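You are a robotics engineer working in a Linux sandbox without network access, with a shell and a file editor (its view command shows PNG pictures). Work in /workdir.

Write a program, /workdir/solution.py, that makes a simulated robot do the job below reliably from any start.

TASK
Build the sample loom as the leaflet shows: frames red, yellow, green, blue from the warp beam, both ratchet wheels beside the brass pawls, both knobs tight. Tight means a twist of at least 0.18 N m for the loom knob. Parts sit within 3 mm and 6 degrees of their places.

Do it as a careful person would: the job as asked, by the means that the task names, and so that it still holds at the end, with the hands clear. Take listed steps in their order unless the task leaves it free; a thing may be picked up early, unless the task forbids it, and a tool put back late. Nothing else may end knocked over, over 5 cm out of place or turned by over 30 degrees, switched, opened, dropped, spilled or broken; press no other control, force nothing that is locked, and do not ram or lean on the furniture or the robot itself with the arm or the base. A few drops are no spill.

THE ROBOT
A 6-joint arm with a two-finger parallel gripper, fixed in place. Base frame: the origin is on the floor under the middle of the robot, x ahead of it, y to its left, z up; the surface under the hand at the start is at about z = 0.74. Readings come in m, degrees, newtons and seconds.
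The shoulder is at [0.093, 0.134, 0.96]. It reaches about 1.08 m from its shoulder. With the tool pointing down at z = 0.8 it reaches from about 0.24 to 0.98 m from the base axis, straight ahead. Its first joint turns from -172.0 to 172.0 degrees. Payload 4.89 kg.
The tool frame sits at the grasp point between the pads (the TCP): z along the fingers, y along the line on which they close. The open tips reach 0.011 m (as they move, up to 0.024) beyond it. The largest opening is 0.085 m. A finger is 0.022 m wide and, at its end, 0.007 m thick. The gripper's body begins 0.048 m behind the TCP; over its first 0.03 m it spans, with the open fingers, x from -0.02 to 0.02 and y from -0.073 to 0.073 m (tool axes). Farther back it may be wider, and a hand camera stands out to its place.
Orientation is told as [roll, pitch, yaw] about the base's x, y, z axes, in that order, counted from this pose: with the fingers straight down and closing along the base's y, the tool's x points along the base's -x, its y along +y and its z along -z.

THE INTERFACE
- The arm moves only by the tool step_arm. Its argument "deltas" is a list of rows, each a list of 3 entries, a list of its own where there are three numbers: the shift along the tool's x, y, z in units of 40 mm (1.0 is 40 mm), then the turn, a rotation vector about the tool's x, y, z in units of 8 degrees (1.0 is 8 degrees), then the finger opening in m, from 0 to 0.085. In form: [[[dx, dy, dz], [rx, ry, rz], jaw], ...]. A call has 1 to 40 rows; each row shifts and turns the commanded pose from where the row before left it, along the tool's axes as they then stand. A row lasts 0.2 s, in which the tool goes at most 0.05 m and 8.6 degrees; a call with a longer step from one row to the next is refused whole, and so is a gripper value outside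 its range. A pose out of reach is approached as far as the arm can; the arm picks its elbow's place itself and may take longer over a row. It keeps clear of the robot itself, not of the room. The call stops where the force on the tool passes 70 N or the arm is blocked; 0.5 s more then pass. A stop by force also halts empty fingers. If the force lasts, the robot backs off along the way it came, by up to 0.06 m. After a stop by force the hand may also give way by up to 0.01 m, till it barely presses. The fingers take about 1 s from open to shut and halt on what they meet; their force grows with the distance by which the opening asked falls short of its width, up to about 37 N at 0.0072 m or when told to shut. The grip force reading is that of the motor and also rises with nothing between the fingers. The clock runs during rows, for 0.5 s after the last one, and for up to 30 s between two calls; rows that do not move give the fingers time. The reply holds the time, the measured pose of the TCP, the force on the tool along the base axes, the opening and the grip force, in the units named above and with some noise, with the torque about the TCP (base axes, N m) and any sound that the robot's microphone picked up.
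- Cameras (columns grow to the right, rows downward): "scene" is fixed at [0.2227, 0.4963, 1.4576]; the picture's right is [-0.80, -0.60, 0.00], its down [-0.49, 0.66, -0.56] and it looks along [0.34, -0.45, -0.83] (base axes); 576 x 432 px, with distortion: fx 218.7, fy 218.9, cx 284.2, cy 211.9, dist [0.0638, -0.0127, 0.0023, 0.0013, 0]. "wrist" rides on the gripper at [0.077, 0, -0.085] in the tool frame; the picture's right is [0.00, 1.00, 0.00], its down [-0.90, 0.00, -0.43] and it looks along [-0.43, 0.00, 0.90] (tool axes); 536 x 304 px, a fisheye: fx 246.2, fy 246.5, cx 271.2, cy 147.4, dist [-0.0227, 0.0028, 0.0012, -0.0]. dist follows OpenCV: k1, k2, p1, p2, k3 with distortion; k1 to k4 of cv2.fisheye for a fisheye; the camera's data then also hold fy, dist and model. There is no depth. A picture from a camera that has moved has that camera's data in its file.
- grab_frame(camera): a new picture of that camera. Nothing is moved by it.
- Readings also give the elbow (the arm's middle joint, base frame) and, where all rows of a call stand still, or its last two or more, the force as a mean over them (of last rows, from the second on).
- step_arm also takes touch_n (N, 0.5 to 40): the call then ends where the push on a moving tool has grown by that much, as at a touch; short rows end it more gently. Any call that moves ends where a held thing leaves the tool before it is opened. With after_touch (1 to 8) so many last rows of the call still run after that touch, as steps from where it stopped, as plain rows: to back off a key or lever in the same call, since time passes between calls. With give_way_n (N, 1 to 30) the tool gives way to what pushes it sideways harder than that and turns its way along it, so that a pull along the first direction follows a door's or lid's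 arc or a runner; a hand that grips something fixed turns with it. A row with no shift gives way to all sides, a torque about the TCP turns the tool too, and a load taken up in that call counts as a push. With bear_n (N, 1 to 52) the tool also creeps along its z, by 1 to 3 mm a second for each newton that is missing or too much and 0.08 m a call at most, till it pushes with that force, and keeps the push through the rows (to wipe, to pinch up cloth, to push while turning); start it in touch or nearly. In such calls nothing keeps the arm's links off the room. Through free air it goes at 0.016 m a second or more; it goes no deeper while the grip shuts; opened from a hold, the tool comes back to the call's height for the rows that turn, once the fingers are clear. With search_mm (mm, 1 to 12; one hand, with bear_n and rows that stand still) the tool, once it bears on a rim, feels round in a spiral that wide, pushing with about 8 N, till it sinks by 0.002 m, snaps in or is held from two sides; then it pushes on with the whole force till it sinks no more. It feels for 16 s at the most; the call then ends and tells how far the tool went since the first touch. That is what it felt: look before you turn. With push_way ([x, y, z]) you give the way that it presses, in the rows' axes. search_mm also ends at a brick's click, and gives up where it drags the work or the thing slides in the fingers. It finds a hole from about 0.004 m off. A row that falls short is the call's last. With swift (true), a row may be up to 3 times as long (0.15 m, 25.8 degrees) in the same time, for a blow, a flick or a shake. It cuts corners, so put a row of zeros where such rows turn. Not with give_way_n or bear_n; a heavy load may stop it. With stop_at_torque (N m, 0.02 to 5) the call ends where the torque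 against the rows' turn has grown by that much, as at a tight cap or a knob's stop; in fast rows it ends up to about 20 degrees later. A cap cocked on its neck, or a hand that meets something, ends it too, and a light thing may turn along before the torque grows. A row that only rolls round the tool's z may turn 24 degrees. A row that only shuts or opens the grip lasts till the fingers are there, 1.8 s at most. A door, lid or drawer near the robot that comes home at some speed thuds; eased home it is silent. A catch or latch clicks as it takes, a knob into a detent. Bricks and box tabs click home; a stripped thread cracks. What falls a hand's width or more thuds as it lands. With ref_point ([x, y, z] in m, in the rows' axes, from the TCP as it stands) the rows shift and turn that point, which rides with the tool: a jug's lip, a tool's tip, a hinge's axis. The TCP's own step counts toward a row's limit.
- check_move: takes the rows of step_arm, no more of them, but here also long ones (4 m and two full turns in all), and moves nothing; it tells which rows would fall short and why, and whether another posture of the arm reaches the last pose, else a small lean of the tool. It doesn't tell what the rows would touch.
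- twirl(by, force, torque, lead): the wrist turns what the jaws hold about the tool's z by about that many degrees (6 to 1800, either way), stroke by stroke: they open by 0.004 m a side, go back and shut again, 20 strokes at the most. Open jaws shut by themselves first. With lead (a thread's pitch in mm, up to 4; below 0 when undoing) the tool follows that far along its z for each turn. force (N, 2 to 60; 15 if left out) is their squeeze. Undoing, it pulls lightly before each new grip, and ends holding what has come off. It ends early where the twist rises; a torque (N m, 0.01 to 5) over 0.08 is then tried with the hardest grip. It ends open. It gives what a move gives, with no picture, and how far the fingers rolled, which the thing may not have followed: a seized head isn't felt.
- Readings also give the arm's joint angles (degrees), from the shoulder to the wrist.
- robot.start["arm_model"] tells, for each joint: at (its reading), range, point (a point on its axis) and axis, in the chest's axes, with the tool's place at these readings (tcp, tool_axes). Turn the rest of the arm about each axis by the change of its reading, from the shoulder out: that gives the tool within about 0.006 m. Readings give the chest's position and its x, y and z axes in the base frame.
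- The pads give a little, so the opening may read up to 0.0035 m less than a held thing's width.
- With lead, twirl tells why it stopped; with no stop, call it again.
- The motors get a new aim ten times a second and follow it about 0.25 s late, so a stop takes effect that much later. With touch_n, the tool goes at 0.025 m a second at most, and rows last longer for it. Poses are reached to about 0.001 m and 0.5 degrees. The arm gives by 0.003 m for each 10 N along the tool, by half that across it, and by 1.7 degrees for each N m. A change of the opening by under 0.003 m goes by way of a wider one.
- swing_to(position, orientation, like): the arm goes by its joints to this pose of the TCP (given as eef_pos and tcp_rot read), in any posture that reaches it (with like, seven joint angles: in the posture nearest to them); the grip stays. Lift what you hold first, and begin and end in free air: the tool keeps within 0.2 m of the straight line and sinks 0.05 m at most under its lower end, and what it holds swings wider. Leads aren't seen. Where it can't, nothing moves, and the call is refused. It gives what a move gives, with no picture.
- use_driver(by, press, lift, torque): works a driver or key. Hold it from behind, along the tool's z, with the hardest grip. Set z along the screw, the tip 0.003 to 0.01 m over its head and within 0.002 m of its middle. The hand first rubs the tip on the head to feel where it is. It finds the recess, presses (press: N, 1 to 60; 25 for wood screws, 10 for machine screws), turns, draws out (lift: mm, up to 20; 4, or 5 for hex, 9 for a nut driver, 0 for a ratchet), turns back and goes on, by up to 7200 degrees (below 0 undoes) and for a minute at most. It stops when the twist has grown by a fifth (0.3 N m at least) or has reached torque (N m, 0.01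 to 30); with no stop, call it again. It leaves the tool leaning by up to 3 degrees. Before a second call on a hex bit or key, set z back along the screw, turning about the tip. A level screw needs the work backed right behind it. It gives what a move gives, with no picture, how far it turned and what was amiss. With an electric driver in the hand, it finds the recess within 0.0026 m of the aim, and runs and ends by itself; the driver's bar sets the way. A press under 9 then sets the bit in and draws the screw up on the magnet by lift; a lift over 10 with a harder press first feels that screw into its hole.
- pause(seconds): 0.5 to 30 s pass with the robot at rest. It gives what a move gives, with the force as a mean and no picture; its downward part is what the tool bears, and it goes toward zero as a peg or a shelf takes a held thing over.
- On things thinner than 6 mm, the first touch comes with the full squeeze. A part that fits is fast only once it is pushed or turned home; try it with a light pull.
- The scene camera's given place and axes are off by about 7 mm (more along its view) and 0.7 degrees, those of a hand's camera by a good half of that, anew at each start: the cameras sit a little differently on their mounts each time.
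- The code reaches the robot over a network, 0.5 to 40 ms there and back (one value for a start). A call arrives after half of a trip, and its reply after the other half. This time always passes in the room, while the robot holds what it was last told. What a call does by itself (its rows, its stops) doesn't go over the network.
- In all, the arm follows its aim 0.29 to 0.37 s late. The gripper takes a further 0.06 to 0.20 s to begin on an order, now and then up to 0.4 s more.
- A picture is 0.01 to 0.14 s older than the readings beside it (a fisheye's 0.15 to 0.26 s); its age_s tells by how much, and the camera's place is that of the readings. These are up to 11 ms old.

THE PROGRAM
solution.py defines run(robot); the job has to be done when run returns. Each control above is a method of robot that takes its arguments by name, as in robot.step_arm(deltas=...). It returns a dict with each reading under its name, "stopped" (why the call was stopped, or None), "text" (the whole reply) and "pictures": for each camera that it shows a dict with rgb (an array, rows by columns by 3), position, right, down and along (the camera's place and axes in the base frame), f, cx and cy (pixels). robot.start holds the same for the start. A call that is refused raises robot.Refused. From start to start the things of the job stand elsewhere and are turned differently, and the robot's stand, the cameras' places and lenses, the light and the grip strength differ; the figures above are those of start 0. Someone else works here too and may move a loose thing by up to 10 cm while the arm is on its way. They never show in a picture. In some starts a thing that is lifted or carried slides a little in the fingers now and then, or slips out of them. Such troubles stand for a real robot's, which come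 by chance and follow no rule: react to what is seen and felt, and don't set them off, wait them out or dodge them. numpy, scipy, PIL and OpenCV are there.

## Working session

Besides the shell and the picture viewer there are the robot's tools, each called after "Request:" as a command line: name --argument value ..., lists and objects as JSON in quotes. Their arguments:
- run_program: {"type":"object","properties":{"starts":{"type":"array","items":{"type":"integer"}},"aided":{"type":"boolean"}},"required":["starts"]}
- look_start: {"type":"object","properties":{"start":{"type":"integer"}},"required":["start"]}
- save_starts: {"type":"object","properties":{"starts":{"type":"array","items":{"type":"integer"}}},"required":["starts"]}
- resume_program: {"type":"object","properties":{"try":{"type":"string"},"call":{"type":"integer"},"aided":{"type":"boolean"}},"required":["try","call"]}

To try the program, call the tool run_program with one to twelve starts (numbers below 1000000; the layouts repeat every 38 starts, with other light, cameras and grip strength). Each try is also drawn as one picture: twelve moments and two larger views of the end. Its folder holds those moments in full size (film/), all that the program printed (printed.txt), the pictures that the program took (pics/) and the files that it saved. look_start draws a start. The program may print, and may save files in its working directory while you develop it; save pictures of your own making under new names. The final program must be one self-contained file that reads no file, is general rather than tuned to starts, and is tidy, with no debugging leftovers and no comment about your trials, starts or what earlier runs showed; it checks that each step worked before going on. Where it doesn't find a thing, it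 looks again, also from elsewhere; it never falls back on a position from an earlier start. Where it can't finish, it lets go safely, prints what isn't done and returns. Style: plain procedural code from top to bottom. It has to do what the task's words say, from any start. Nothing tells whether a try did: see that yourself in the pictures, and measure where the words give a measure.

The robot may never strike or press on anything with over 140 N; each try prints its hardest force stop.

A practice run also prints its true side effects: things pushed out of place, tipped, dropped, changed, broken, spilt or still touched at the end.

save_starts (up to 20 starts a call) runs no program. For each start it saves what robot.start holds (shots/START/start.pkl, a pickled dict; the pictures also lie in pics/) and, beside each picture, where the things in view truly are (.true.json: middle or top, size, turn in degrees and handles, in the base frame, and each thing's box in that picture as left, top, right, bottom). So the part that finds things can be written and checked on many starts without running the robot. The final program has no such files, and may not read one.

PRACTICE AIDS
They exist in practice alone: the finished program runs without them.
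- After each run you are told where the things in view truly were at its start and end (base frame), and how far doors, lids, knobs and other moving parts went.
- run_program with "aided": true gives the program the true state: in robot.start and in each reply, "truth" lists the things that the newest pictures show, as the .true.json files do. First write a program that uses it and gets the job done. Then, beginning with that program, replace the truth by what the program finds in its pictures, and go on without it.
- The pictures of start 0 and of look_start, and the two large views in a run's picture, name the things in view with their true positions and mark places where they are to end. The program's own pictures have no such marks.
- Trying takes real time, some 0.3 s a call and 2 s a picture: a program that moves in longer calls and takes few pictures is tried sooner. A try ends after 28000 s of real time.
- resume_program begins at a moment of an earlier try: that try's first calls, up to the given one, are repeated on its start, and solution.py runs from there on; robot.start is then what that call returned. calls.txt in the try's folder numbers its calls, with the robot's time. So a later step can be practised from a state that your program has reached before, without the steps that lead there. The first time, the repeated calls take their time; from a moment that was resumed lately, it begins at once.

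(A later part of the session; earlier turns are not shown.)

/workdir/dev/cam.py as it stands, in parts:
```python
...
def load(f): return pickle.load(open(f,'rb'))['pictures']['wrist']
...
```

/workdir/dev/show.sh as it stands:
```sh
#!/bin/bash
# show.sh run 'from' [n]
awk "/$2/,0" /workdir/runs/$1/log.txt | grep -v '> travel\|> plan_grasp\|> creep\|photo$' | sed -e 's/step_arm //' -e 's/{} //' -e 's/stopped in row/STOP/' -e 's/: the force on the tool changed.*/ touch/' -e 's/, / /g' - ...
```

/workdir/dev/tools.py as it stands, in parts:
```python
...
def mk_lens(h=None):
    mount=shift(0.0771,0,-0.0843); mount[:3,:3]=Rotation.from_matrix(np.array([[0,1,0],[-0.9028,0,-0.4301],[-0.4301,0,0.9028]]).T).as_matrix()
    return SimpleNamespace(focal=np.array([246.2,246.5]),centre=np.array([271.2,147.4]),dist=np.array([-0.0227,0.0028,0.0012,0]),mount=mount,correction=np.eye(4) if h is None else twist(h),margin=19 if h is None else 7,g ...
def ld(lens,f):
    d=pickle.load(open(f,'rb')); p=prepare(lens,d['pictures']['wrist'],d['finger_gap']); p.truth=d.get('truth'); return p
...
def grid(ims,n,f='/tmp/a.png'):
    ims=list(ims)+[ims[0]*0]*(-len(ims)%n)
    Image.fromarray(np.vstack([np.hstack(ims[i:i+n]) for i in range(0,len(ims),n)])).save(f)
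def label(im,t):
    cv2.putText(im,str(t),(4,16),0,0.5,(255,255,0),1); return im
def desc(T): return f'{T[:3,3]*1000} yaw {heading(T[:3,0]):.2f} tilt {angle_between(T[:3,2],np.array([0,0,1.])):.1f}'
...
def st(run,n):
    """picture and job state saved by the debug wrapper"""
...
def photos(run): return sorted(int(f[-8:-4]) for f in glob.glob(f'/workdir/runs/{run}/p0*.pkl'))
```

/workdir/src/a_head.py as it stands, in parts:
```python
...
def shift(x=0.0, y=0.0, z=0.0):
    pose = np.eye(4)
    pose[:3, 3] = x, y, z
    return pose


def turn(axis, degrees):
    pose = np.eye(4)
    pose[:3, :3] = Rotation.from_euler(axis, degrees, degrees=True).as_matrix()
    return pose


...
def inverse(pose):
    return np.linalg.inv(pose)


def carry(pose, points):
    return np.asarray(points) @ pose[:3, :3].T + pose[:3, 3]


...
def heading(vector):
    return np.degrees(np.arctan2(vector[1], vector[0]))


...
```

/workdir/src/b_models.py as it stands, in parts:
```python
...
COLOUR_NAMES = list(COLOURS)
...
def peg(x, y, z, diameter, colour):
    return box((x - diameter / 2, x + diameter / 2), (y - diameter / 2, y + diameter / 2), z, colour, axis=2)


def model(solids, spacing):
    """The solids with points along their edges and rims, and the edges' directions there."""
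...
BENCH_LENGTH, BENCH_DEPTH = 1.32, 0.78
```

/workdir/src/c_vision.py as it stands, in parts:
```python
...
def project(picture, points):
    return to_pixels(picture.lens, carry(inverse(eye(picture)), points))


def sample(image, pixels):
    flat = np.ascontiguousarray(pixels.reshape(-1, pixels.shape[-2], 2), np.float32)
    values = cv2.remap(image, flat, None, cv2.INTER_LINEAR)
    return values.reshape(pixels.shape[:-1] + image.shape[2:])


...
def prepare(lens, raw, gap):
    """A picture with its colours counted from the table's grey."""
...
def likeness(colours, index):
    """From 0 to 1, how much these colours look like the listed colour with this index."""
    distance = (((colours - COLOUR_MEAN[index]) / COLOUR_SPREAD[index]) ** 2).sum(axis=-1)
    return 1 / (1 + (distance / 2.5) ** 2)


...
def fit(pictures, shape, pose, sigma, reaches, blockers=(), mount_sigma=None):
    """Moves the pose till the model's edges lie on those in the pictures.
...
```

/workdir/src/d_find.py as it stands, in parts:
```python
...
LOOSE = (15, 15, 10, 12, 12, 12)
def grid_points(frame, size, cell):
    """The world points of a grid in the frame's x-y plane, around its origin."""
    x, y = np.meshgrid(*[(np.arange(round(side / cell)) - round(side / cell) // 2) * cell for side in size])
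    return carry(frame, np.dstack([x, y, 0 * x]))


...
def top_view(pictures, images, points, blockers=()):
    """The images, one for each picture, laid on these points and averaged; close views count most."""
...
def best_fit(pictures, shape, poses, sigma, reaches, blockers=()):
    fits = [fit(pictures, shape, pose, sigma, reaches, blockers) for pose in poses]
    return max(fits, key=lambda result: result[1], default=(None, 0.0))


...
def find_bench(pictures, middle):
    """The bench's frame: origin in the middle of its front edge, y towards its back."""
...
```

Request:
run_program --starts '[7,3,4,5]' --aided true

```text
start 7: the program ran to its end; ended at 128 s after 53 calls; force stops 0; side effects: none; picture: runs/012_start7/film.png
truly, at the start (base frame, m): loom frame middle [0.57, -0.456, 0.808], turned -19.0 degrees; red heddle frame middle [0.764, -0.317, 0.793], turned -135.0 degrees; yellow heddle frame middle [0.858, -0.224, 0.793], turned -135.0 degrees; green heddle frame middle [0.733, -0.349, 0.793], turned -135.0 degrees; blue heddle frame middle [0.827, -0.255, 0.793], turned -135.0 degrees; reed middle [0.795, -0.286, 0.785], turned -135.0 degrees; warp beam middle [0.423, -0.646, 0.773], turned -134.0 degrees; take-up roller middle [0.188, -0.766, 0.761], turned -13.0 degrees; cross beam middle [0.711, -0.202, 0.758], turned -45.0 degrees; cross beam middle [0.668, -0.159, 0.758], turned -45.0 degrees; reed rail middle [0.274, -0.655, 0.757], turned 56.0 degrees; castle board middle [0.289, -0.789, 0.755], turned -134.0 degrees; loom knob middle [0.201, -0.535, 0.749], turned -171.0 degrees; loom knob middle [0.111, -0.621, 0.749], turned 160.0 degrees; beam board middle [0.324, -0.687, 0.76], turned -134.0 degrees
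truly, at the end (base frame, m): loom frame middle [0.57, -0.456, 0.808], turned -19.0 degrees; red heddle frame middle [0.764, -0.317, 0.793], turned -135.0 degrees; yellow heddle frame middle [0.858, -0.224, 0.793], turned -135.0 degrees; green heddle frame middle [0.733, -0.349, 0.793], turned -135.0 degrees; blue heddle frame middle [0.827, -0.255, 0.793], turned -135.0 degrees; reed middle [0.795, -0.286, 0.785], turned -135.0 degrees; warp beam middle [0.423, -0.646, 0.773], turned -134.0 degrees; take-up roller middle [0.188, -0.766, 0.761], turned -13.0 degrees; cross beam middle [0.711, -0.202, 0.758], turned -45.0 degrees; cross beam middle [0.668, -0.159, 0.758], turned -45.0 degrees; reed rail middle [0.274, -0.655, 0.757], turned 56.0 degrees; castle board middle [0.556, -0.448, 0.864], turned -19.0 degrees; loom knob middle [0.228, -0.522, 0.749], turned -171.0 degrees; loom knob middle [0.111, -0.621, 0.749], turned 160.0 degrees; beam board middle [0.324, -0.687, 0.76], turned -134.0 degrees
Traceback (most recent call last):
  File "solution.py", line 1179, in run
    try: (globals().get('dev_run') or _run)(_Robot(robot))
         ~~~~~~~~~~~~~~~~~~~~~~~~~~~~~~~~~~^^^^^^^^^^^^^^^
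  File "solution.py", line 1202, in dev_run
    pick_up(job,item)
    ~~~~~~~^^^^^^^^^^
  File "solution.py", line 1144, in g
    try: r = f(*a, **k)
             ~^^^^^^^^^
  File "solution.py", line 1006, in pick_up
    raise Setback("the fingers did not shut on it")
<run_path>.Setback: the fingers did not shut on it

start 3: the program ran to its end; ended at 138 s after 56 calls; force stops 0; side effects: none; picture: runs/012_start3/film.png
truly, at the start (base frame, m): loom frame middle [0.548, -0.308, 0.808], turned -34.0 degrees; red heddle frame middle [0.8, -0.141, 0.793], turned -135.0 degrees; yellow heddle frame middle [0.893, -0.047, 0.793], turned -135.0 degrees; green heddle frame middle [0.769, -0.172, 0.793], turned -135.0 degrees; blue heddle frame middle [0.862, -0.078, 0.793], turned -135.0 degrees; reed middle [0.831, -0.11, 0.785], turned -135.0 degrees; warp beam middle [0.449, -0.475, 0.773], turned -138.0 degrees; take-up roller middle [0.202, -0.62, 0.758], turned 172.0 degrees; cross beam middle [0.746, -0.025, 0.758], turned -45.0 degrees; cross beam middle [0.66, 0.072, 0.749], turned -39.0 degrees; reed rail middle [0.355, -0.562, 0.757], turned -138.0 degrees; castle board middle [0.305, -0.607, 0.755], turned -138.0 degrees; loom knob middle [0.267, -0.4, 0.758], turned 121.0 degrees; loom knob middle [0.117, -0.535, 0.749], turned 55.0 degrees; shaft board middle [0.781, -0.06, 0.756], turned -135.0 degrees
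truly, at the end (base frame, m): loom frame middle [0.548, -0.308, 0.808], turned -34.0 degrees; red heddle frame middle [0.8, -0.141, 0.793], turned -135.0 degrees; yellow heddle frame middle [0.893, -0.047, 0.793], turned -135.0 degrees; green heddle frame middle [0.769, -0.172, 0.793], turned -135.0 degrees; blue heddle frame middle [0.862, -0.078, 0.793], turned -135.0 degrees; reed middle [0.831, -0.11, 0.785], turned -135.0 degrees; warp beam middle [0.449, -0.475, 0.773], turned -138.0 degrees; take-up roller middle [0.207, -0.62, 0.758], turned 171.0 degrees; cross beam middle [0.746, -0.025, 0.758], turned -45.0 degrees; cross beam middle [0.66, 0.072, 0.749], turned -39.0 degrees; reed rail middle [0.355, -0.562, 0.757], turned -138.0 degrees; castle board middle [0.537, -0.297, 0.864], turned -34.0 degrees; loom knob middle [0.267, -0.4, 0.758], turned 121.0 degrees; loom knob middle [0.168, -0.536, 0.749], turned 166.0 degrees; beam board middle [0.347, -0.508, 0.76], turned -138.0 degrees
 run
    try: (globals().get('dev_run') or _run)(_Robot(robot))
         ~~~~~~~~~~~~~~~~~~~~~~~~~~~~~~~~~~^^^^^^^^^^^^^^^
  File "solution.py", line 1206, in dev_run
    travel(job,raised(goal,0.03)); p=photo(job); check_loom(job,p)
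    ~~~~~~^^^^^^^^^^^^^^^^^^^^^^^
  File "solution.py", line 1144, in g
    try: r = f(*a, **k)
             ~^^^^^^^^^
  File "solution.py", line 764, in travel
    if not follow(job, poses):
           ~~~~~~^^^^^^^^^^^^
  File "solution.py", line 703, in follow
    raise Setback("it slipped out of the fingers")
<run_path>.Setback: it slipped out of the fingers

start 4: the program ran to its end; ended at 100 s after 40 calls; force stops 0; side effects: none; picture: runs/012_start4/film.png
truly, at the start (base frame, m): loom frame middle [0.566, -0.363, 0.808], turned -57.0 degrees; red heddle frame middle [0.81, -0.222, 0.793], turned -135.0 degrees; yellow heddle frame middle [0.904, -0.129, 0.793], turned -135.0 degrees; green heddle frame middle [0.779, -0.253, 0.793], turned -135.0 degrees; blue heddle frame middle [0.872, -0.16, 0.793], turned -135.0 degrees; reed middle [0.841, -0.191, 0.785], turned -135.0 degrees; warp beam middle [0.452, -0.555, 0.773], turned -139.0 degrees; take-up roller middle [0.238, -0.728, 0.767], turned -60.0 degrees; cross beam middle [0.757, -0.106, 0.758], turned -45.0 degrees; cross beam middle [0.699, -0.051, 0.758], turned -69.0 degrees; reed rail middle [0.357, -0.641, 0.757], turned -139.0 degrees; castle board middle [0.306, -0.685, 0.755], turned -139.0 degrees; loom knob middle [0.261, -0.432, 0.754], turned 36.0 degrees; loom knob middle [0.208, -0.608, 0.758], turned -162.0 degrees; shaft board middle [0.792, -0.141, 0.756], turned -135.0 degrees
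truly, at the end (base frame, m): loom frame middle [0.566, -0.363, 0.808], turned -57.0 degrees; red heddle frame middle [0.81, -0.222, 0.793], turned -135.0 degrees; yellow heddle frame middle [0.904, -0.129, 0.793], turned -135.0 degrees; green heddle frame middle [0.779, -0.253, 0.793], turned -135.0 degrees; blue heddle frame middle [0.872, -0.16, 0.793], turned -135.0 degrees; reed middle [0.841, -0.191, 0.785], turned -135.0 degrees; warp beam middle [0.452, -0.555, 0.773], turned -139.0 degrees; take-up roller middle [0.238, -0.728, 0.767], turned -60.0 degrees; cross beam middle [0.757, -0.106, 0.758], turned -45.0 degrees; cross beam middle [0.699, -0.051, 0.758], turned -69.0 degrees; reed rail middle [0.357, -0.641, 0.757], turned -139.0 degrees; castle board middle [0.306, -0.685, 0.755], turned -139.0 degrees; loom knob middle [0.261, -0.432, 0.754], turned 36.0 degrees; loom knob middle [0.208, -0.608, 0.758], turned -162.0 degrees; beam board middle [0.35, -0.588, 0.76], turned -139.0 degrees

start 5: the program ran to its end; ended at 99 s after 40 calls; force stops 0; side effects: none; picture: runs/012_start5/film.png
truly, at the start (base frame, m): loom frame middle [0.535, -0.399, 0.808], turned 15.0 degrees; red heddle frame middle [0.764, -0.247, 0.793], turned -135.0 degrees; yellow heddle frame middle [0.858, -0.154, 0.793], turned -135.0 degrees; green heddle frame middle [0.733, -0.278, 0.793], turned -135.0 degrees; blue heddle frame middle [0.827, -0.185, 0.793], turned -135.0 degrees; reed middle [0.795, -0.216, 0.785], turned -135.0 degrees; warp beam middle [0.387, -0.579, 0.773], turned -134.0 degrees; take-up roller middle [0.227, -0.771, 0.769], turned -145.0 degrees; cross beam middle [0.711, -0.131, 0.758], turned -45.0 degrees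; cross beam middle [0.641, -0.07, 0.758], turned 103.0 degrees; reed rail middle [0.3, -0.673, 0.757], turned -134.0 degrees; castle board middle [0.178, -0.771, 0.752], turned 150.0 degrees; loom knob middle [0.272, -0.513, 0.758], turned -143.0 degrees; loom knob middle [0.085, -0.602, 0.752], turned 160.0 degrees; beam board middle [0.288, -0.62, 0.76], turned -134.0 degrees
truly, at the end (base frame, m): loom frame middle [0.535, -0.399, 0.808], turned 15.0 degrees; red heddle frame middle [0.764, -0.247, 0.793], turned -135.0 degrees; yellow heddle frame middle [0.858, -0.154, 0.793], turned -135.0 degrees; green heddle frame middle [0.733, -0.278, 0.793], turned -135.0 degrees; blue heddle frame middle [0.827, -0.185, 0.793], turned -135.0 degrees; reed middle [0.795, -0.216, 0.785], turned -135.0 degrees; warp beam middle [0.387, -0.579, 0.773], turned -134.0 degrees; take-up roller middle [0.227, -0.771, 0.769], turned -145.0 degrees; cross beam middle [0.711, -0.131, 0.758], turned -45.0 degrees; cross beam middle [0.641, -0.07, 0.758], turned 103.0 degrees; reed rail middle [0.3, -0.673, 0.757], turned -134.0 degrees; castle board middle [0.178, -0.771, 0.752], turned 150.0 degrees; loom knob middle [0.272, -0.513, 0.758], turned -143.0 degrees; loom knob middle [0.085, -0.602, 0.752], turned 160.0 degrees; beam board middle [0.288, -0.62, 0.76], turned -134.0 degrees
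```

```bash
cd /workdir; W=170 dev/show.sh 012_start7 'pick_up first' 24; W=170 dev/show.sh 012_start3 'pick_up first' 24; cat > /tmp/k.py <<'E'
exec(open('/workdir/dev/tools.py').read())
ims=[]
for run in ('012_start4','012_start5'):
    for n in photos(run)[-8:]:
        p,job=st(run,n)
        t=[t for t in p.truth if 'knob' in t['name'] and t['tilt']>5]
        if not t: continue
        px=project(p,[t[0]['centre']])[0]
        im=(255*(np.clip(p.rgb,0,255)/255)**0.55).astype(np.uint8)
        im=cv2.getRectSubPix(im,(90,90),tuple(px.astype(float))); ims.append(label(cv2.resize(im,None,fx=4,fy=4,interpolation=cv2.INTER_CUBIC),f'{run} {n}'))
grid(ims,4)
E
python3 /tmp/k.py
```

```text
> pick_up first knob
 > locate first knob
 #44 rows 1 t 112.8 p [ 553.1 -455.8 944.4] r [0.1 -0.2 71.0] F [0.1 -0.9 0.0] T [-0.02 0.0 -0.02] gap 85.3 0.1 
 grasp [-0. 0. 19.92 0. -0. 40. ] open 47
 #45 rows 12 t 116.0 p [ 178.2 -474.6 902.6] r [3.5 -0.4 36.4] F [-1.3 -0.2 0.4] T [-0.02 0.05 0.02] gap 85.3 0.2 
 #47 rows 5 t 117.7 p [ 202.4 -540. 839.7] r [3.6 -0.4 36.4] F [-0.8 -1.0 -0.2] T [0.03 -0.01 -0.03] gap 85.3 0.0 
 judge 2 q 0.77 [ 200.3 -535.14 748.23] yaw -0.52 tilt 3.1 truth d [-0.7 -0.14 -0.77] dyaw 80.5 tilt 0
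 judge 1 q 0.80 [ 200.93 -534.66 746.56] yaw -0.93 tilt 3.5 truth d [-0.07 0.34 -2.44] dyaw 80.1 tilt 0
 grasp [-0. 0. 19.92 0. -0. 40. ] open 47
 #49 rows 6 t 119.9 p [ 202.7 -534.8 800.8] r [1.1 3.1 39.7] F [0.0 -0.6 -0.3] T [0.01 0.01 0.01] gap 47.1 0.0 
 settled [ 0.68 -0.24 -0.7 0.05 0.19 -0.17]
 #50 rows 12 {'touch_n': 3.5} t 122.9 p [ 201.8 -535.4 768.9] r [1.1 3.0 39.7] F [0.3 0.1 0.9] T [0.01 0.0 -0.01] gap 47.1 0.1 
 #51 rows 1 t 124.6 p [ 201.8 -535.4 768.9] r [1.1 3.0 39.7] F [-0.7 -0.1 0.0] T [-0.04 -0.01 0.0] gap 0.0 20.7 
 #52 rows 1 t 126.2 p [ 201.8 -535.4 768.9] r [1.1 3.0 39.7] F [-0.1 -0.3 0.5] T [-0.05 -0.01 -0.01] gap 47.2 0.0 
 #53 rows 4 t 127.6 p [ 204.5 -534.3 820.9] r [1.1 3.1 39.7] F [-0.3 -1.0 -0.5] T [-0.01 -0.05 0.02] gap 47.2 0.1 
 !! Setback pick_up the fingers did not shut on it
Traceback (most recent call last):
 File "solution.py" line 1179 in run
 try: (globals().get('dev_run') or _run)(_Robot(robot))
 ~~~~~~~~~~~~~~~~~~~~~~~~~~~~~~~~~~^^^^^^^^^^^^^^^
 File "solution.py" line 1202 in dev_run
 pick_up(job,item)
 ~~~~~~~^^^^^^^^^^
 File "solution.py" line 1144 in g
> pick_up first knob
 > locate first knob
 #46 rows 1 t 120.2 p [ 531.8 -305.4 950. ] r [0.1 -1.2 56.0] F [0.1 -0.2 0.1] T [0.04 -0.03 0.0] gap 85.1 0.0 
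 grasp [ 0. 0. 19.92 0. -0. 0. ] open 47
 #47 rows 14 t 123.6 p [ 121.5 -464.4 894.5] r [-0.3 -3.3 3.9] F [0.7 0.8 0.4] T [-0.01 -0.01 0.0] gap 85.1 0.2 
 #49 rows 5 t 125.3 p [ 110.9 -536.7 835.7] r [-0.1 -3.3 3.4] F [0.9 -0.3 0.3] T [-0.02 0.0 0.05] gap 85.1 0.1 
 judge 2 q 0.84 [ 116.41 -535.45 749.55] yaw 8.22 tilt 2.2 truth d [-0.59 -0.45 0.55] dyaw -136.8 tilt 0
 judge 1 q 0.78 [ 116.68 -535.53 749.22] yaw 8.21 tilt 2.5 truth d [-0.32 -0.53 0.22] dyaw -136.8 tilt 0
 grasp [-0. 0. 19.92 0. -0. -0. ] open 47
 #51 rows 6 t 127.4 p [ 119.6 -534.5 803.1] r [-0.2 2.2 8.4] F [0.5 -0.4 -0.5] T [-0.01 0.0 0.01] gap 46.9 0.0 
 #52 rows 2 t 128.4 p [ 118.6 -534.8 803.1] r [-0.2 2.2 8.4] F [-0.8 0.1 -0.1] T [-0.04 0.0 -0.01] gap 46.9 0.0 
 settled [-0.2 0.23 -1.68 0.16 -0.01 -0.18]
 #53 rows 12 {'touch_n': 3.5} t 131.4 p [ 117.5 -535.8 769.2] r [-0.2 2.2 8.4] F [-0.8 -0.9 0.1] T [0.0 0.03 0.02] gap 46.9 0.1 
 #54 rows 1 t 132.8 p [ 117.5 -535.8 769.2] r [-0.2 2.2 8.0] F [-0.1 -0.3 0.8] T [0.02 -0.01 0.0] gap 27.5 36.0 
 #55 rows 7 t 134.8 p [ 117.7 -536.6 799.6] r [-0.2 2.2 8.0] F [0.8 -1.2 0.2] T [0.03 -0.03 -0.01] gap 27.5 35.4 
grip [ 0.28 0. 19.67 0. 0.01 0. ]
 #56 rows 31 t 137.6 p [ 161.6 -508.5 957.7] r [0.1 1.8 3.8] F [0.0 -0.1 0.1] T [-0.03 0.03 -0.03] gap 0.0 28.6 STOP 11: the held thing left the tool; the commanded pose 
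 !! Setback travel it slipped out of the fingers
Traceback (most recent call last):
 File "solution.py" line 1179 in run
 try: (globals().get('dev_run') or _run)(_Robot(robot))
 ~~~~~~~~~~~~~~~~~~~~~~~~~~~~~~~~~~^^^^^^^^^^^^^^^
 File "solution.py" line 1206 in dev_run
 travel(job,raised(goal,0.03)); p=photo(job); check_loom(job,p)
```

View /tmp/a.png

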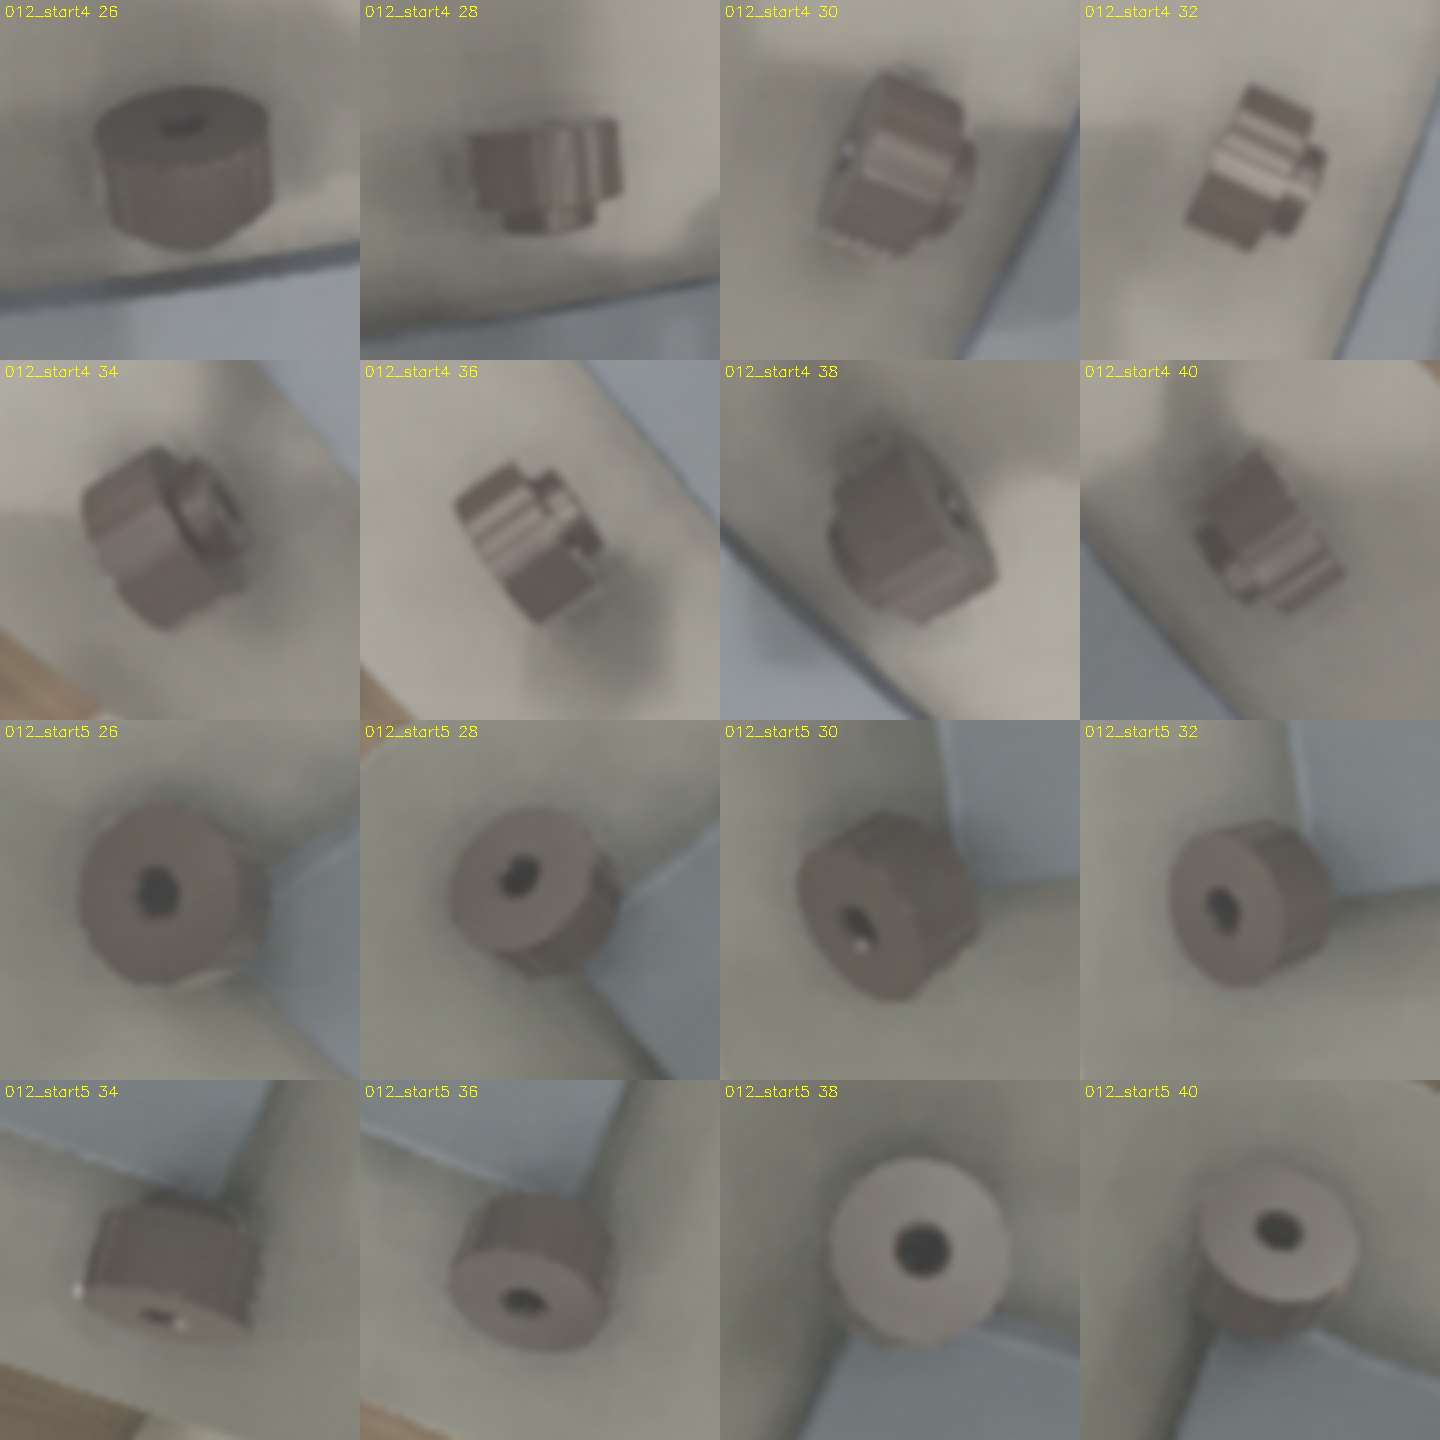

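```bash
cd /workdir; cat > /tmp/k.py <<'E'
exec(open('/workdir/dev/tools.py').read())
def knob(d,h,b,hole=7.6): return model([peg(0,0,(9-h,9),d,"knob"),peg(0,0,(-9,9-h),b,"knob"),peg(0,0,(-9.05,9.05),hole,"hole")],1.5)
sets=[]
for run,tilt in (('012_start4',90),('012_start5',43)):
    ps=[st(run,n)[0] for n in photos(run)[-8:]]
    t=[t for t in ps[0].truth if 'knob' in t['name'] and t['tilt']>5][0]
    pose,q=best_fit(ps,knob(27.4,13.5,18),[shift(*t['centre'])@turn('z',y)@turn('y',tilt) for y in range(0,360,45)],LOOSE,(10,6,3,2))
    print(run,q,desc(pose),t['centre']); sets.append((ps,pose))
for d,h,b in [(27.4,13.5,18),(27,13.5,18),(28,13.5,18),(27.4,13,18),(27.4,14,18),(27.4,14.5,18),(27.4,14,17),(27.4,14,19),(27.4,14,20)]:
    print(d,h,b,[round(fit(ps,knob(d,h,b),p,LOOSE,(3,2,2))[1],3) for ps,p in sets])
ims=[]
for s in (0,4,5,10,11,12,13,14,16,19):
    import os
    lens=mk_lens(); d=f'/workdir/runs/007_start{s}'
    ps=[ld(lens,f) for f in sorted(glob.glob(d+'/s?.pkl'))]
    c=np.array([t for p in ps for t in p.truth if t['name']=='loom frame'][0]['centre'])
    bench=find_bench(ps,c)
    pts=grid_points(bench@shift(y=BENCH_DEPTH/2),(BENCH_LENGTH,BENCH_DEPTH),0.004)
    like,seen=top_view(ps,[likeness(p.colours,COLOUR_NAMES.index('table')) for p in ps],pts)
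    bare=(cv2.medianBlur(like,5)>0.5)&seen
    dt=cv2.distanceTransform(np.pad(bare.astype(np.uint8),1),cv2.DIST_L2,5)[1:-1,1:-1]*0.004
    r=np.linalg.norm(pts[...,:2]-[0.093,0],axis=-1); ok=(r>0.3)&(r<0.75)
    im=np.dstack([like*255,bare*200*(0.5+0.5*ok),np.clip(dt*2000,0,255)]).astype(np.uint8)[::-1].copy()
    ims.append(label(im,f'{s} {(dt*ok).max():.3f}'))
grid(ims,4)
E
OMP_NUM_THREADS=1 python3 /tmp/k.py
```

```text
012_start4 0.7009779175078034 [ 261.74 -431.3   752.11] yaw 36.99 tilt 89.9 [0.261, -0.432, 0.754]
012_start5 0.7135575372901213 [  85.06 -601.42  752.65] yaw 132.63 tilt 42.6 [0.085, -0.602, 0.752]
27.4 13.5 18 [0.7, 0.707]
27 13.5 18 [0.706, 0.712]
28 13.5 18 [0.686, 0.685]
27.4 13 18 [0.72, 0.72]
27.4 14 18 [0.645, 0.689]
27.4 14.5 18 [0.613, 0.668]
27.4 14 17 [0.651, 0.695]
27.4 14 19 [0.612, 0.687]
27.4 14 20 [0.58, 0.687]
```

View /tmp/a.png

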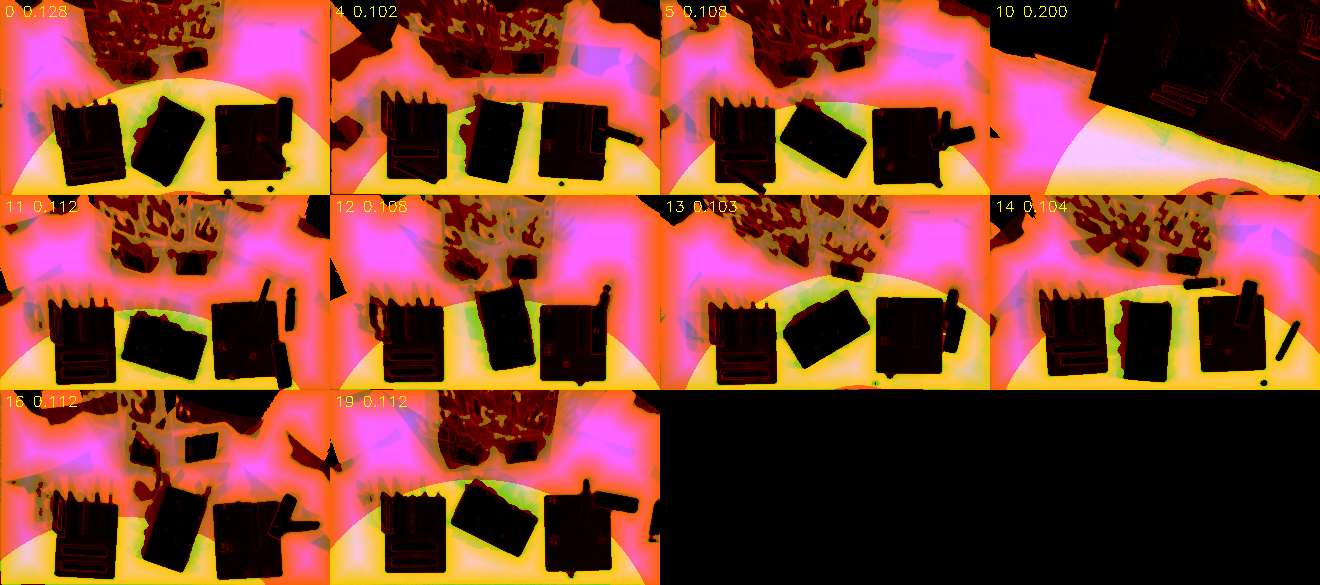

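```bash
cd /workdir; cat > /tmp/k.py <<'E'
exec(open('/workdir/dev/tools.py').read())
ims=[]
for s in (10,0):
    lens=mk_lens(); d=f'/workdir/runs/007_start{s}'
    for f in [d+'/first.pkl']+sorted(glob.glob(d+'/c?.pkl'))+sorted(glob.glob(d+'/s?.pkl'))[:3]:
        p=ld(lens,f); print(s,f[-9:],lens.greys[-1])
        if s==10: ims.append(cv2.resize(p.rgb.astype(np.uint8),None,fx=.6,fy=.6))
grid(ims,4)
E
OMP_NUM_THREADS=1 python3 /tmp/k.py
```

```text
10 first.pkl [ 0.15 -0.23  4.2 ]
10 10/c0.pkl [ 0.15 -0.23  4.38]
10 10/c1.pkl [ 0.17 -0.25  4.14]
10 10/c2.pkl [ 0.15 -0.23  4.37]
10 10/c3.pkl [ 0.16 -0.24  4.34]
10 10/s0.pkl [ 0.15 -0.23  4.26]
10 10/s1.pkl [ 0.13 -0.22  4.25]
10 10/s2.pkl [ 0.15 -0.23  4.14]
0 first.pkl [ 0.03 -0.14  4.85]
0 t0/c0.pkl [ 0.04 -0.14  4.86]
0 t0/c1.pkl [ 0.04 -0.14  4.91]
0 t0/c2.pkl [ 0.04 -0.14  4.93]
0 t0/c3.pkl [ 0.04 -0.14  4.98]
0 t0/s0.pkl [ 0.04 -0.14  4.92]
0 t0/s1.pkl [ 0.03 -0.14  5.02]
0 t0/s2.pkl [ 0.04 -0.15  4.8 ]
```

View /tmp/a.png

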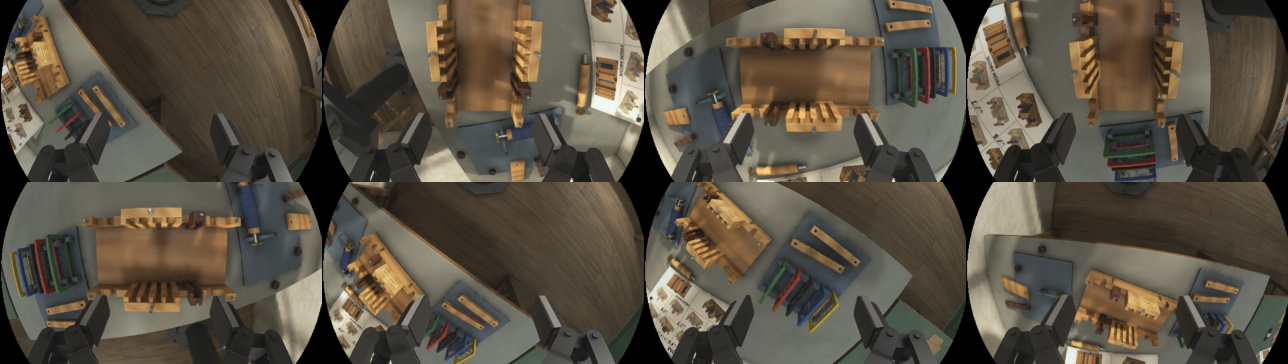

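Request:
save_starts --starts '[38,39,40,41,42,43,44,45,46,47,48,49,50,51,52,53,54,55,56,57]'

```text
shots/38: start.pkl, pics/000_scene.true.json, pics/000_wrist.true.json
shots/39: start.pkl, pics/000_scene.true.json, pics/000_wrist.true.json
shots/40: start.pkl, pics/000_scene.true.json, pics/000_wrist.true.json
shots/41: start.pkl, pics/000_scene.true.json, pics/000_wrist.true.json
shots/42: start.pkl, pics/000_scene.true.json, pics/000_wrist.true.json
shots/43: start.pkl, pics/000_scene.true.json, pics/000_wrist.true.json
shots/44: start.pkl, pics/000_scene.true.json, pics/000_wrist.true.json
shots/45: start.pkl, pics/000_scene.true.json, pics/000_wrist.true.json
shots/46: start.pkl, pics/000_scene.true.json, pics/000_wrist.true.json
shots/47: start.pkl, pics/000_scene.true.json, pics/000_wrist.true.json
shots/48: start.pkl, pics/000_scene.true.json, pics/000_wrist.true.json
shots/49: start.pkl, pics/000_scene.true.json, pics/000_wrist.true.json
shots/50: start.pkl, pics/000_scene.true.json, pics/000_wrist.true.json
shots/51: start.pkl, pics/000_scene.true.json, pics/000_wrist.true.json
shots/52: start.pkl, pics/000_scene.true.json, pics/000_wrist.true.json
shots/53: start.pkl, pics/000_scene.true.json, pics/000_wrist.true.json
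shots/54: start.pkl, pics/000_scene.true.json, pics/000_wrist.true.json
shots/55: start.pkl, pics/000_scene.true.json, pics/000_wrist.true.json
shots/56: start.pkl, pics/000_scene.true.json, pics/000_wrist.true.json
shots/57: start.pkl, pics/000_scene.true.json, pics/000_wrist.true.json
```

Request:
save_starts --starts '[76,77,78,79,80,81,82,83,84,85,86,87,88,89,90,91,92,93,94,95]'

```text
shots/76: start.pkl, pics/000_scene.true.json, pics/000_wrist.true.json
shots/77: start.pkl, pics/000_scene.true.json, pics/000_wrist.true.json
shots/78: start.pkl, pics/000_scene.true.json, pics/000_wrist.true.json
shots/79: start.pkl, pics/000_scene.true.json, pics/000_wrist.true.json
shots/80: start.pkl, pics/000_scene.true.json, pics/000_wrist.true.json
shots/81: start.pkl, pics/000_scene.true.json, pics/000_wrist.true.json
shots/82: start.pkl, pics/000_scene.true.json, pics/000_wrist.true.json
shots/83: start.pkl, pics/000_scene.true.json, pics/000_wrist.true.json
shots/84: start.pkl, pics/000_scene.true.json, pics/000_wrist.true.json
shots/85: start.pkl, pics/000_scene.true.json, pics/000_wrist.true.json
shots/86: start.pkl, pics/000_scene.true.json, pics/000_wrist.true.json
shots/87: start.pkl, pics/000_scene.true.json, pics/000_wrist.true.json
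shots/88: start.pkl, pics/000_scene.true.json, pics/000_wrist.true.json
shots/89: start.pkl, pics/000_scene.true.json, pics/000_wrist.true.json
shots/90: start.pkl, pics/000_scene.true.json, pics/000_wrist.true.json
shots/91: start.pkl, pics/000_scene.true.json, pics/000_wrist.true.json
shots/92: start.pkl, pics/000_scene.true.json, pics/000_wrist.true.json
shots/93: start.pkl, pics/000_scene.true.json, pics/000_wrist.true.json
shots/94: start.pkl, pics/000_scene.true.json, pics/000_wrist.true.json
shots/95: start.pkl, pics/000_scene.true.json, pics/000_wrist.true.json
```

```bash
cd /workdir; cat > /tmp/k.py <<'E'
exec(open('/workdir/dev/tools.py').read())
ims=[];G=[]
for s in list(range(20))+list(range(38,58))+list(range(76,96)):
    d=pickle.load(open(f'shots/{s}/start.pkl','rb')); raw=d['pictures']['wrist']
    lens=mk_lens(); p=prepare(lens,raw,d['finger_gap']); old=lens.greys[0]
    tr=json.load(open(f'shots/{s}/pics/000_scene.true.json')); tr=tr if isinstance(tr,list) else tr.get('things')
    c=[t for t in tr if t['name']=='red heddle frame']
    logs=p.colours+old
    if not c: print(s,'no'); continue
    c=np.array(c[0]['centre']); u=np.array([-1,-1,0])/2**.5; v=np.array([1,-1,0])/2**.5
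    pts=np.array([c*[1,1,0]+[0,0,.74]-u*a-v*b for a in np.linspace(.24,.32,5) for b in np.linspace(0,.15,6)])
    px=project(p,pts); ok=sample(p.free,px)>.99
    g=np.median(sample(logs.astype(np.float32),px)[ok],axis=0); G.append(g)
    if np.abs(g-old)[:2].max()>0.03: print(s,g,old,ok.sum())
    ims.append(label(cv2.resize(raw['rgb'],None,fx=.4,fy=.4),s))
G=np.array(G); print(np.nanpercentile(G,[0,5,50,95,100],axis=0)); grid(ims,7)
E
OMP_NUM_THREADS=1 python3 /tmp/k.py 2>&1 | grep -v -i warn; python3 - <<'E'
import json
for s in (4,42,80):
    d=json.load(open(f'/workdir/shots/{s}/pics/000_scene.true.json')); d=d if isinstance(d,list) else d['things']
    print(s,[(t['centre'],t['tilt']) for t in d if 'knob' in t['name'] or 'take' in t['name']])
E
```

```text
  return _methods._mean(a, axis=axis, dtype=dtype,
  ret = um.true_divide(
8 [ 0.18 -0.61  5.03] [ 0.02 -0.1   5.26] 2
10 [-0.03 -0.07  4.84] [ 0.14 -0.23  4.27] 30
14 [ 0.18 -0.57  4.74] [ 0.02 -0.08  4.91] 1
16 [ 0.08 -0.2   5.13] [ 0.04 -0.09  4.88] 2
43 [-0.03 -0.01  5.25] [ 0.15 -0.2   4.61] 30
48 [ 0.04 -0.18  5.14] [ 0.01 -0.08  4.96] 2
50 [-0.05 -0.05  5.09] [ 0.13 -0.21  4.64] 30
[[-0.05 -0.61  4.74]
 [-0.03 -0.4   4.83]
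 [ 0.03 -0.11  5.09]
 [ 0.14 -0.02  5.35]
 [ 0.18 -0.01  5.48]]
4 [([0.238, -0.728, 0.767], 8), ([0.261, -0.432, 0.754], 90), ([0.208, -0.608, 0.758], 0)]
42 [([0.238, -0.728, 0.767], 8), ([0.261, -0.432, 0.754], 90), ([0.208, -0.608, 0.758], 0)]
80 [([0.238, -0.728, 0.767], 8), ([0.261, -0.432, 0.754], 90), ([0.208, -0.608, 0.758], 0)]
```

View /tmp/a.png

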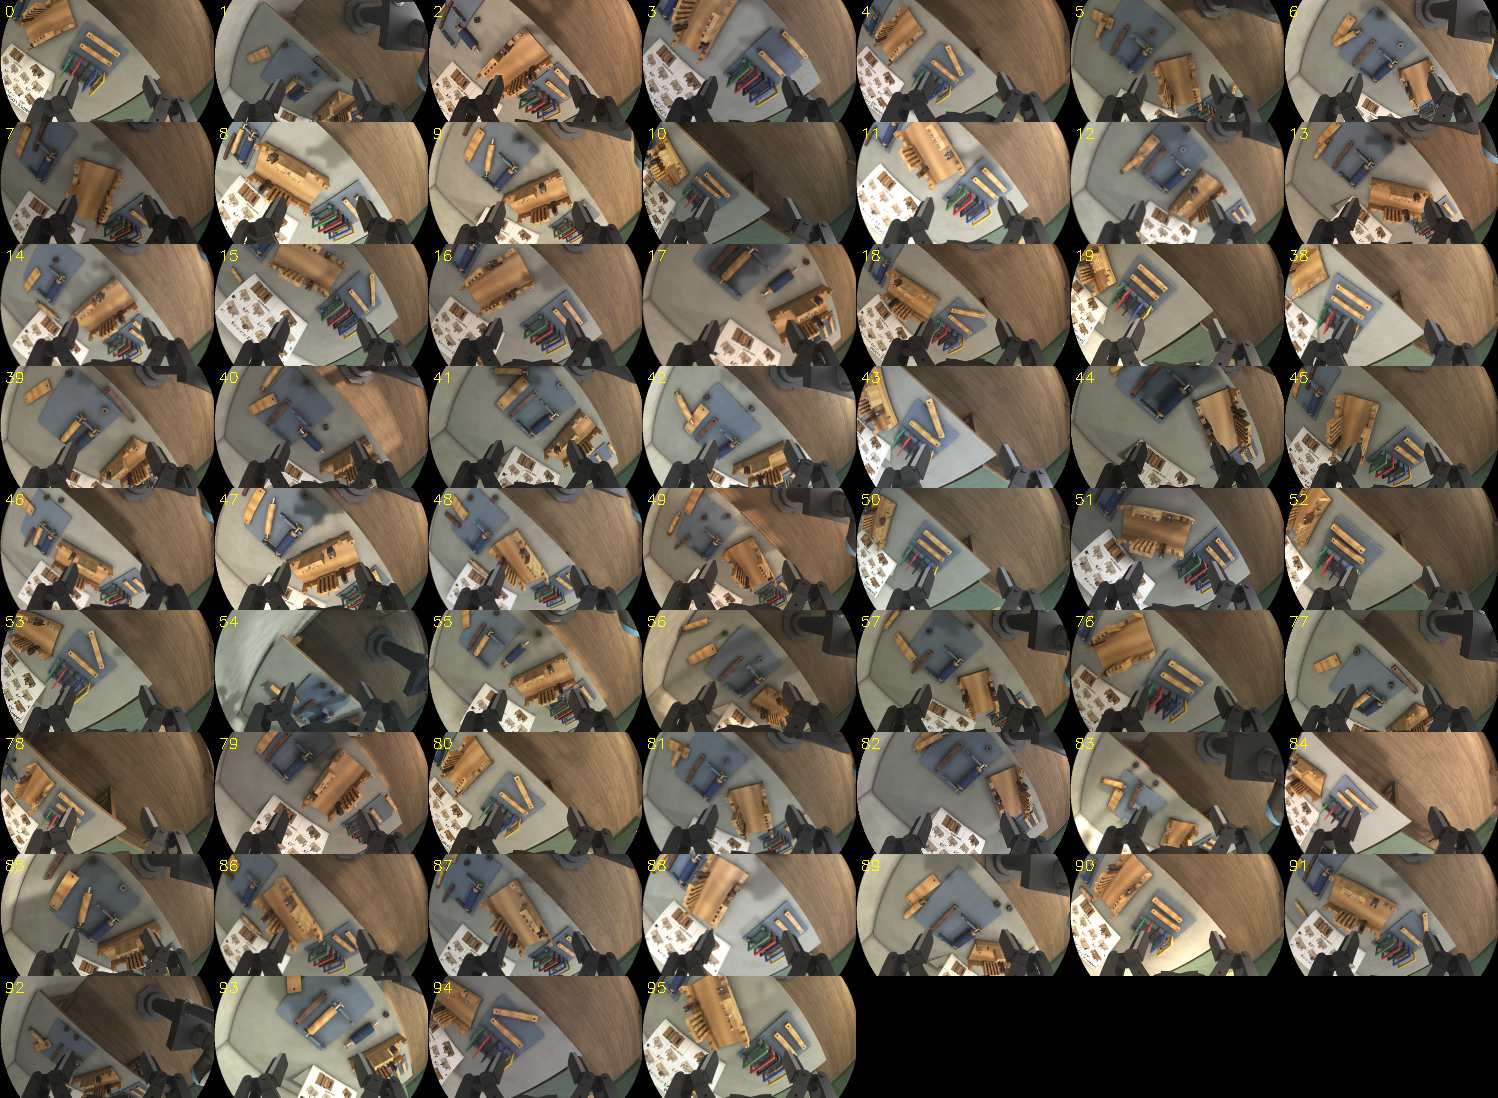

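```bash
cd /workdir; cat > /tmp/k.py <<'E'
exec(open('/workdir/dev/tools.py').read())
R=[]
u=np.array([-1,-1,0])/2**.5; v=np.array([1,-1,0])/2**.5
for s in list(range(20))+list(range(38,58))+list(range(76,96)):
    d=pickle.load(open(f'shots/{s}/start.pkl','rb'))
    tr={}
    for k in (s%38,s%38+38,s%38+76):
      for c in ('scene','wrist'):
        t=json.load(open(f'shots/{k}/pics/000_{c}.true.json')); t=t if isinstance(t,list) else t.get('things')
        tr.update({x['name']:x for x in t})
    p=np.array(d['eef_pos']); l=np.array(tr['loom frame']['centre']); r=np.array(tr['red heddle frame']['centre'])
    sc=d['pictures']['scene']; o=np.array(sc['position']); a=np.array(sc['along']); hit=o+a*(0.74-o[2])/a[2]
    R.append([s,*p,heading(p),np.hypot(*p[:2]),d['tcp_rot'][2],(p-r)@u,heading(l),np.hypot(*l[:2]),*hit[:2],*d['chest position']])
R=np.array(R); print('s x y z bearing r yaw u-from-red loombearing loomr hit chest'); print(R[np.argsort(-R[:,7])][:5]); print(R[np.argsort(R[:,7])][:3]); print(np.percentile(R,[0,50,100],axis=0))
E
OMP_NUM_THREADS=1 python3 /tmp/k.py 2>&1; grep -h -m1 -A0 bench runs/010_start7/log.txt; python3 - <<'E'
exec(open('/workdir/dev/tools.py').read())
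for r in ('010_start7','010_start3','010_start1','010_start8','012_start4','012_start5'):
    d=pickle.load(open(f'/workdir/runs/{r}/end.pkl','rb')); p,j=st(r,photos(r)[13]); print(r,desc(d['bench']),carry(inverse(d['bench']),[d['loom'][:3,3],j.by['red heddle frame'].pose[:3,3],[0,0,0]]).tolist().__repr__()[:0],carry(inverse(d['bench']),[d['loom'][:3,3],j.by['red heddle frame'].pose[:3,3],[0,0,0]])[:,:2].ravel())
E
```

```text
s x y z bearing r yaw u-from-red loombearing loomr hit chest
[[ 54.    -0.12  -0.77   1.02 -98.69   0.78   0.     0.79 -55.64   0.78   0.    -0.41   0.    -0.     0.96]
 [ 89.     0.19  -0.45   1.03 -67.46   0.49   0.     0.66 -26.4    0.61   0.86  -0.91  -0.     0.     0.96]
 [ 56.     0.14  -0.61   1.08 -77.24   0.63   0.     0.65 -41.     0.68   0.47  -0.48  -0.    -0.     0.96]
 [ 77.     0.14  -0.53   1.01 -75.17   0.54   0.     0.64 -35.14   0.72   0.16   0.     0.    -0.     0.96]
 [  1.     0.12  -0.49   1.07 -76.57   0.51   0.     0.63 -35.14   0.72   0.48  -0.67  -0.     0.     0.96]]
[[ 19.     0.56  -0.01   1.1   -0.81   0.56   0.    -0.13 -45.25   0.64   0.67  -0.69  -0.     0.     0.96]
 [ 52.     0.62   0.11   1.02  10.25   0.63   0.    -0.1  -28.71   0.61   0.38  -0.3   -0.     0.     0.96]
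 [ 84.     0.56   0.07   1.08   7.62   0.56   0.    -0.08 -38.27   0.73   0.51  -0.52  -0.     0.     0.96]]
[[  0.    -0.12  -0.77   1.01 -98.69   0.44  -0.1   -0.13 -55.64   0.56  -0.2   -1.74  -0.    -0.     0.96]
 [ 47.5    0.39  -0.33   1.07 -40.26   0.56   0.     0.32 -36.16   0.66   0.51  -0.53  -0.     0.     0.96]
 [ 95.     0.63   0.17   1.11  18.38   0.78   0.     0.79 -21.95   0.78   1.22   0.1    0.     0.     0.96]]
010_start7 [ 377.67 -320.79  740.  ] yaw -135.03 tilt 0.0  [-0.04  0.23 -0.28  0.27  0.04 -0.49]
010_start3 [ 418.1  -139.94  740.  ] yaw -134.62 tilt 0.0  [ 0.03  0.21 -0.27  0.27  0.19 -0.4 ]
010_start1 [ 419.52 -284.44  740.  ] yaw -135.00 tilt 0.0  [-0.03  0.21 -0.27  0.28  0.1  -0.5 ]
010_start8 [ 417.51 -282.46  740.  ] yaw -135.40 tilt 0.0  [ 0.01  0.23 -0.27  0.26  0.1  -0.49]
012_start4 [ 417.96 -209.1   740.  ] yaw -135.01 tilt 0.0  [ 0.    0.21 -0.27  0.29  0.15 -0.44]
012_start5 [ 382.   -246.68  740.  ] yaw -135.09 tilt 0.0  [-0.    0.21 -0.27  0.27  0.1  -0.44]
```

```bash
cd /workdir; cat > /tmp/k.py <<'E'
exec(open('/workdir/dev/tools.py').read())
def modes(seen,prior,sig):
    few=seen[::25]
    crowd=(np.abs(few[:,None]-few[None])<[0.03,0.03,0.3]).all(axis=2).mean(axis=1)
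    sc=np.log(crowd)-0.5*(((few-prior)/sig)**2).sum(axis=1)
    g=few[sc.argmax()]
    far=(np.abs(few-g)[:,:2]>0.08).any(axis=1)
    for w in (0.04,0.04):
        g=np.median(seen[(np.abs(seen-g)<[w,w,0.6]).all(axis=1)],axis=0)
    return g,sc.max()-sc[far].max()
G=[];M=[]
for s in list(range(20))+list(range(38,58))+list(range(76,96)):
    d=pickle.load(open(f'shots/{s}/start.pkl','rb')); raw=d['pictures']['wrist']
    lens=mk_lens(); p=prepare(lens,raw,d['finger_gap']); old=lens.greys[0]
    seen=(p.colours+old)[::3,::3][p.free[::3,::3]>0]
    g,m=modes(seen,[0.03,-0.1,4.95],[0.07,0.08,0.3]); G.append(g); M.append(m)
    if np.abs(g-old)[:2].max()>0.02 or m<1: print(s,g,old,round(m,2))
print(np.percentile(G,[0,5,50,95,100],axis=0),np.std(G,axis=0))
E
OMP_NUM_THREADS=1 python3 /tmp/k.py 2>&1
```

```text
10 [ 0.03 -0.12  4.79] [ 0.14 -0.23  4.27] 0.88
43 [-0.03 -0.02  5.21] [ 0.15 -0.2   4.61] 1.24
50 [-0.04 -0.06  5.01] [ 0.13 -0.21  4.64] 0.67
87 [-0.02 -0.06  4.82] [ 0.15 -0.2   4.7 ] 1.69
[[-0.04 -0.19  4.58]
 [-0.02 -0.16  4.73]
 [ 0.03 -0.11  4.92]
 [ 0.08 -0.05  5.25]
 [ 0.1  -0.02  5.27]] [0.03 0.04 0.16]
```

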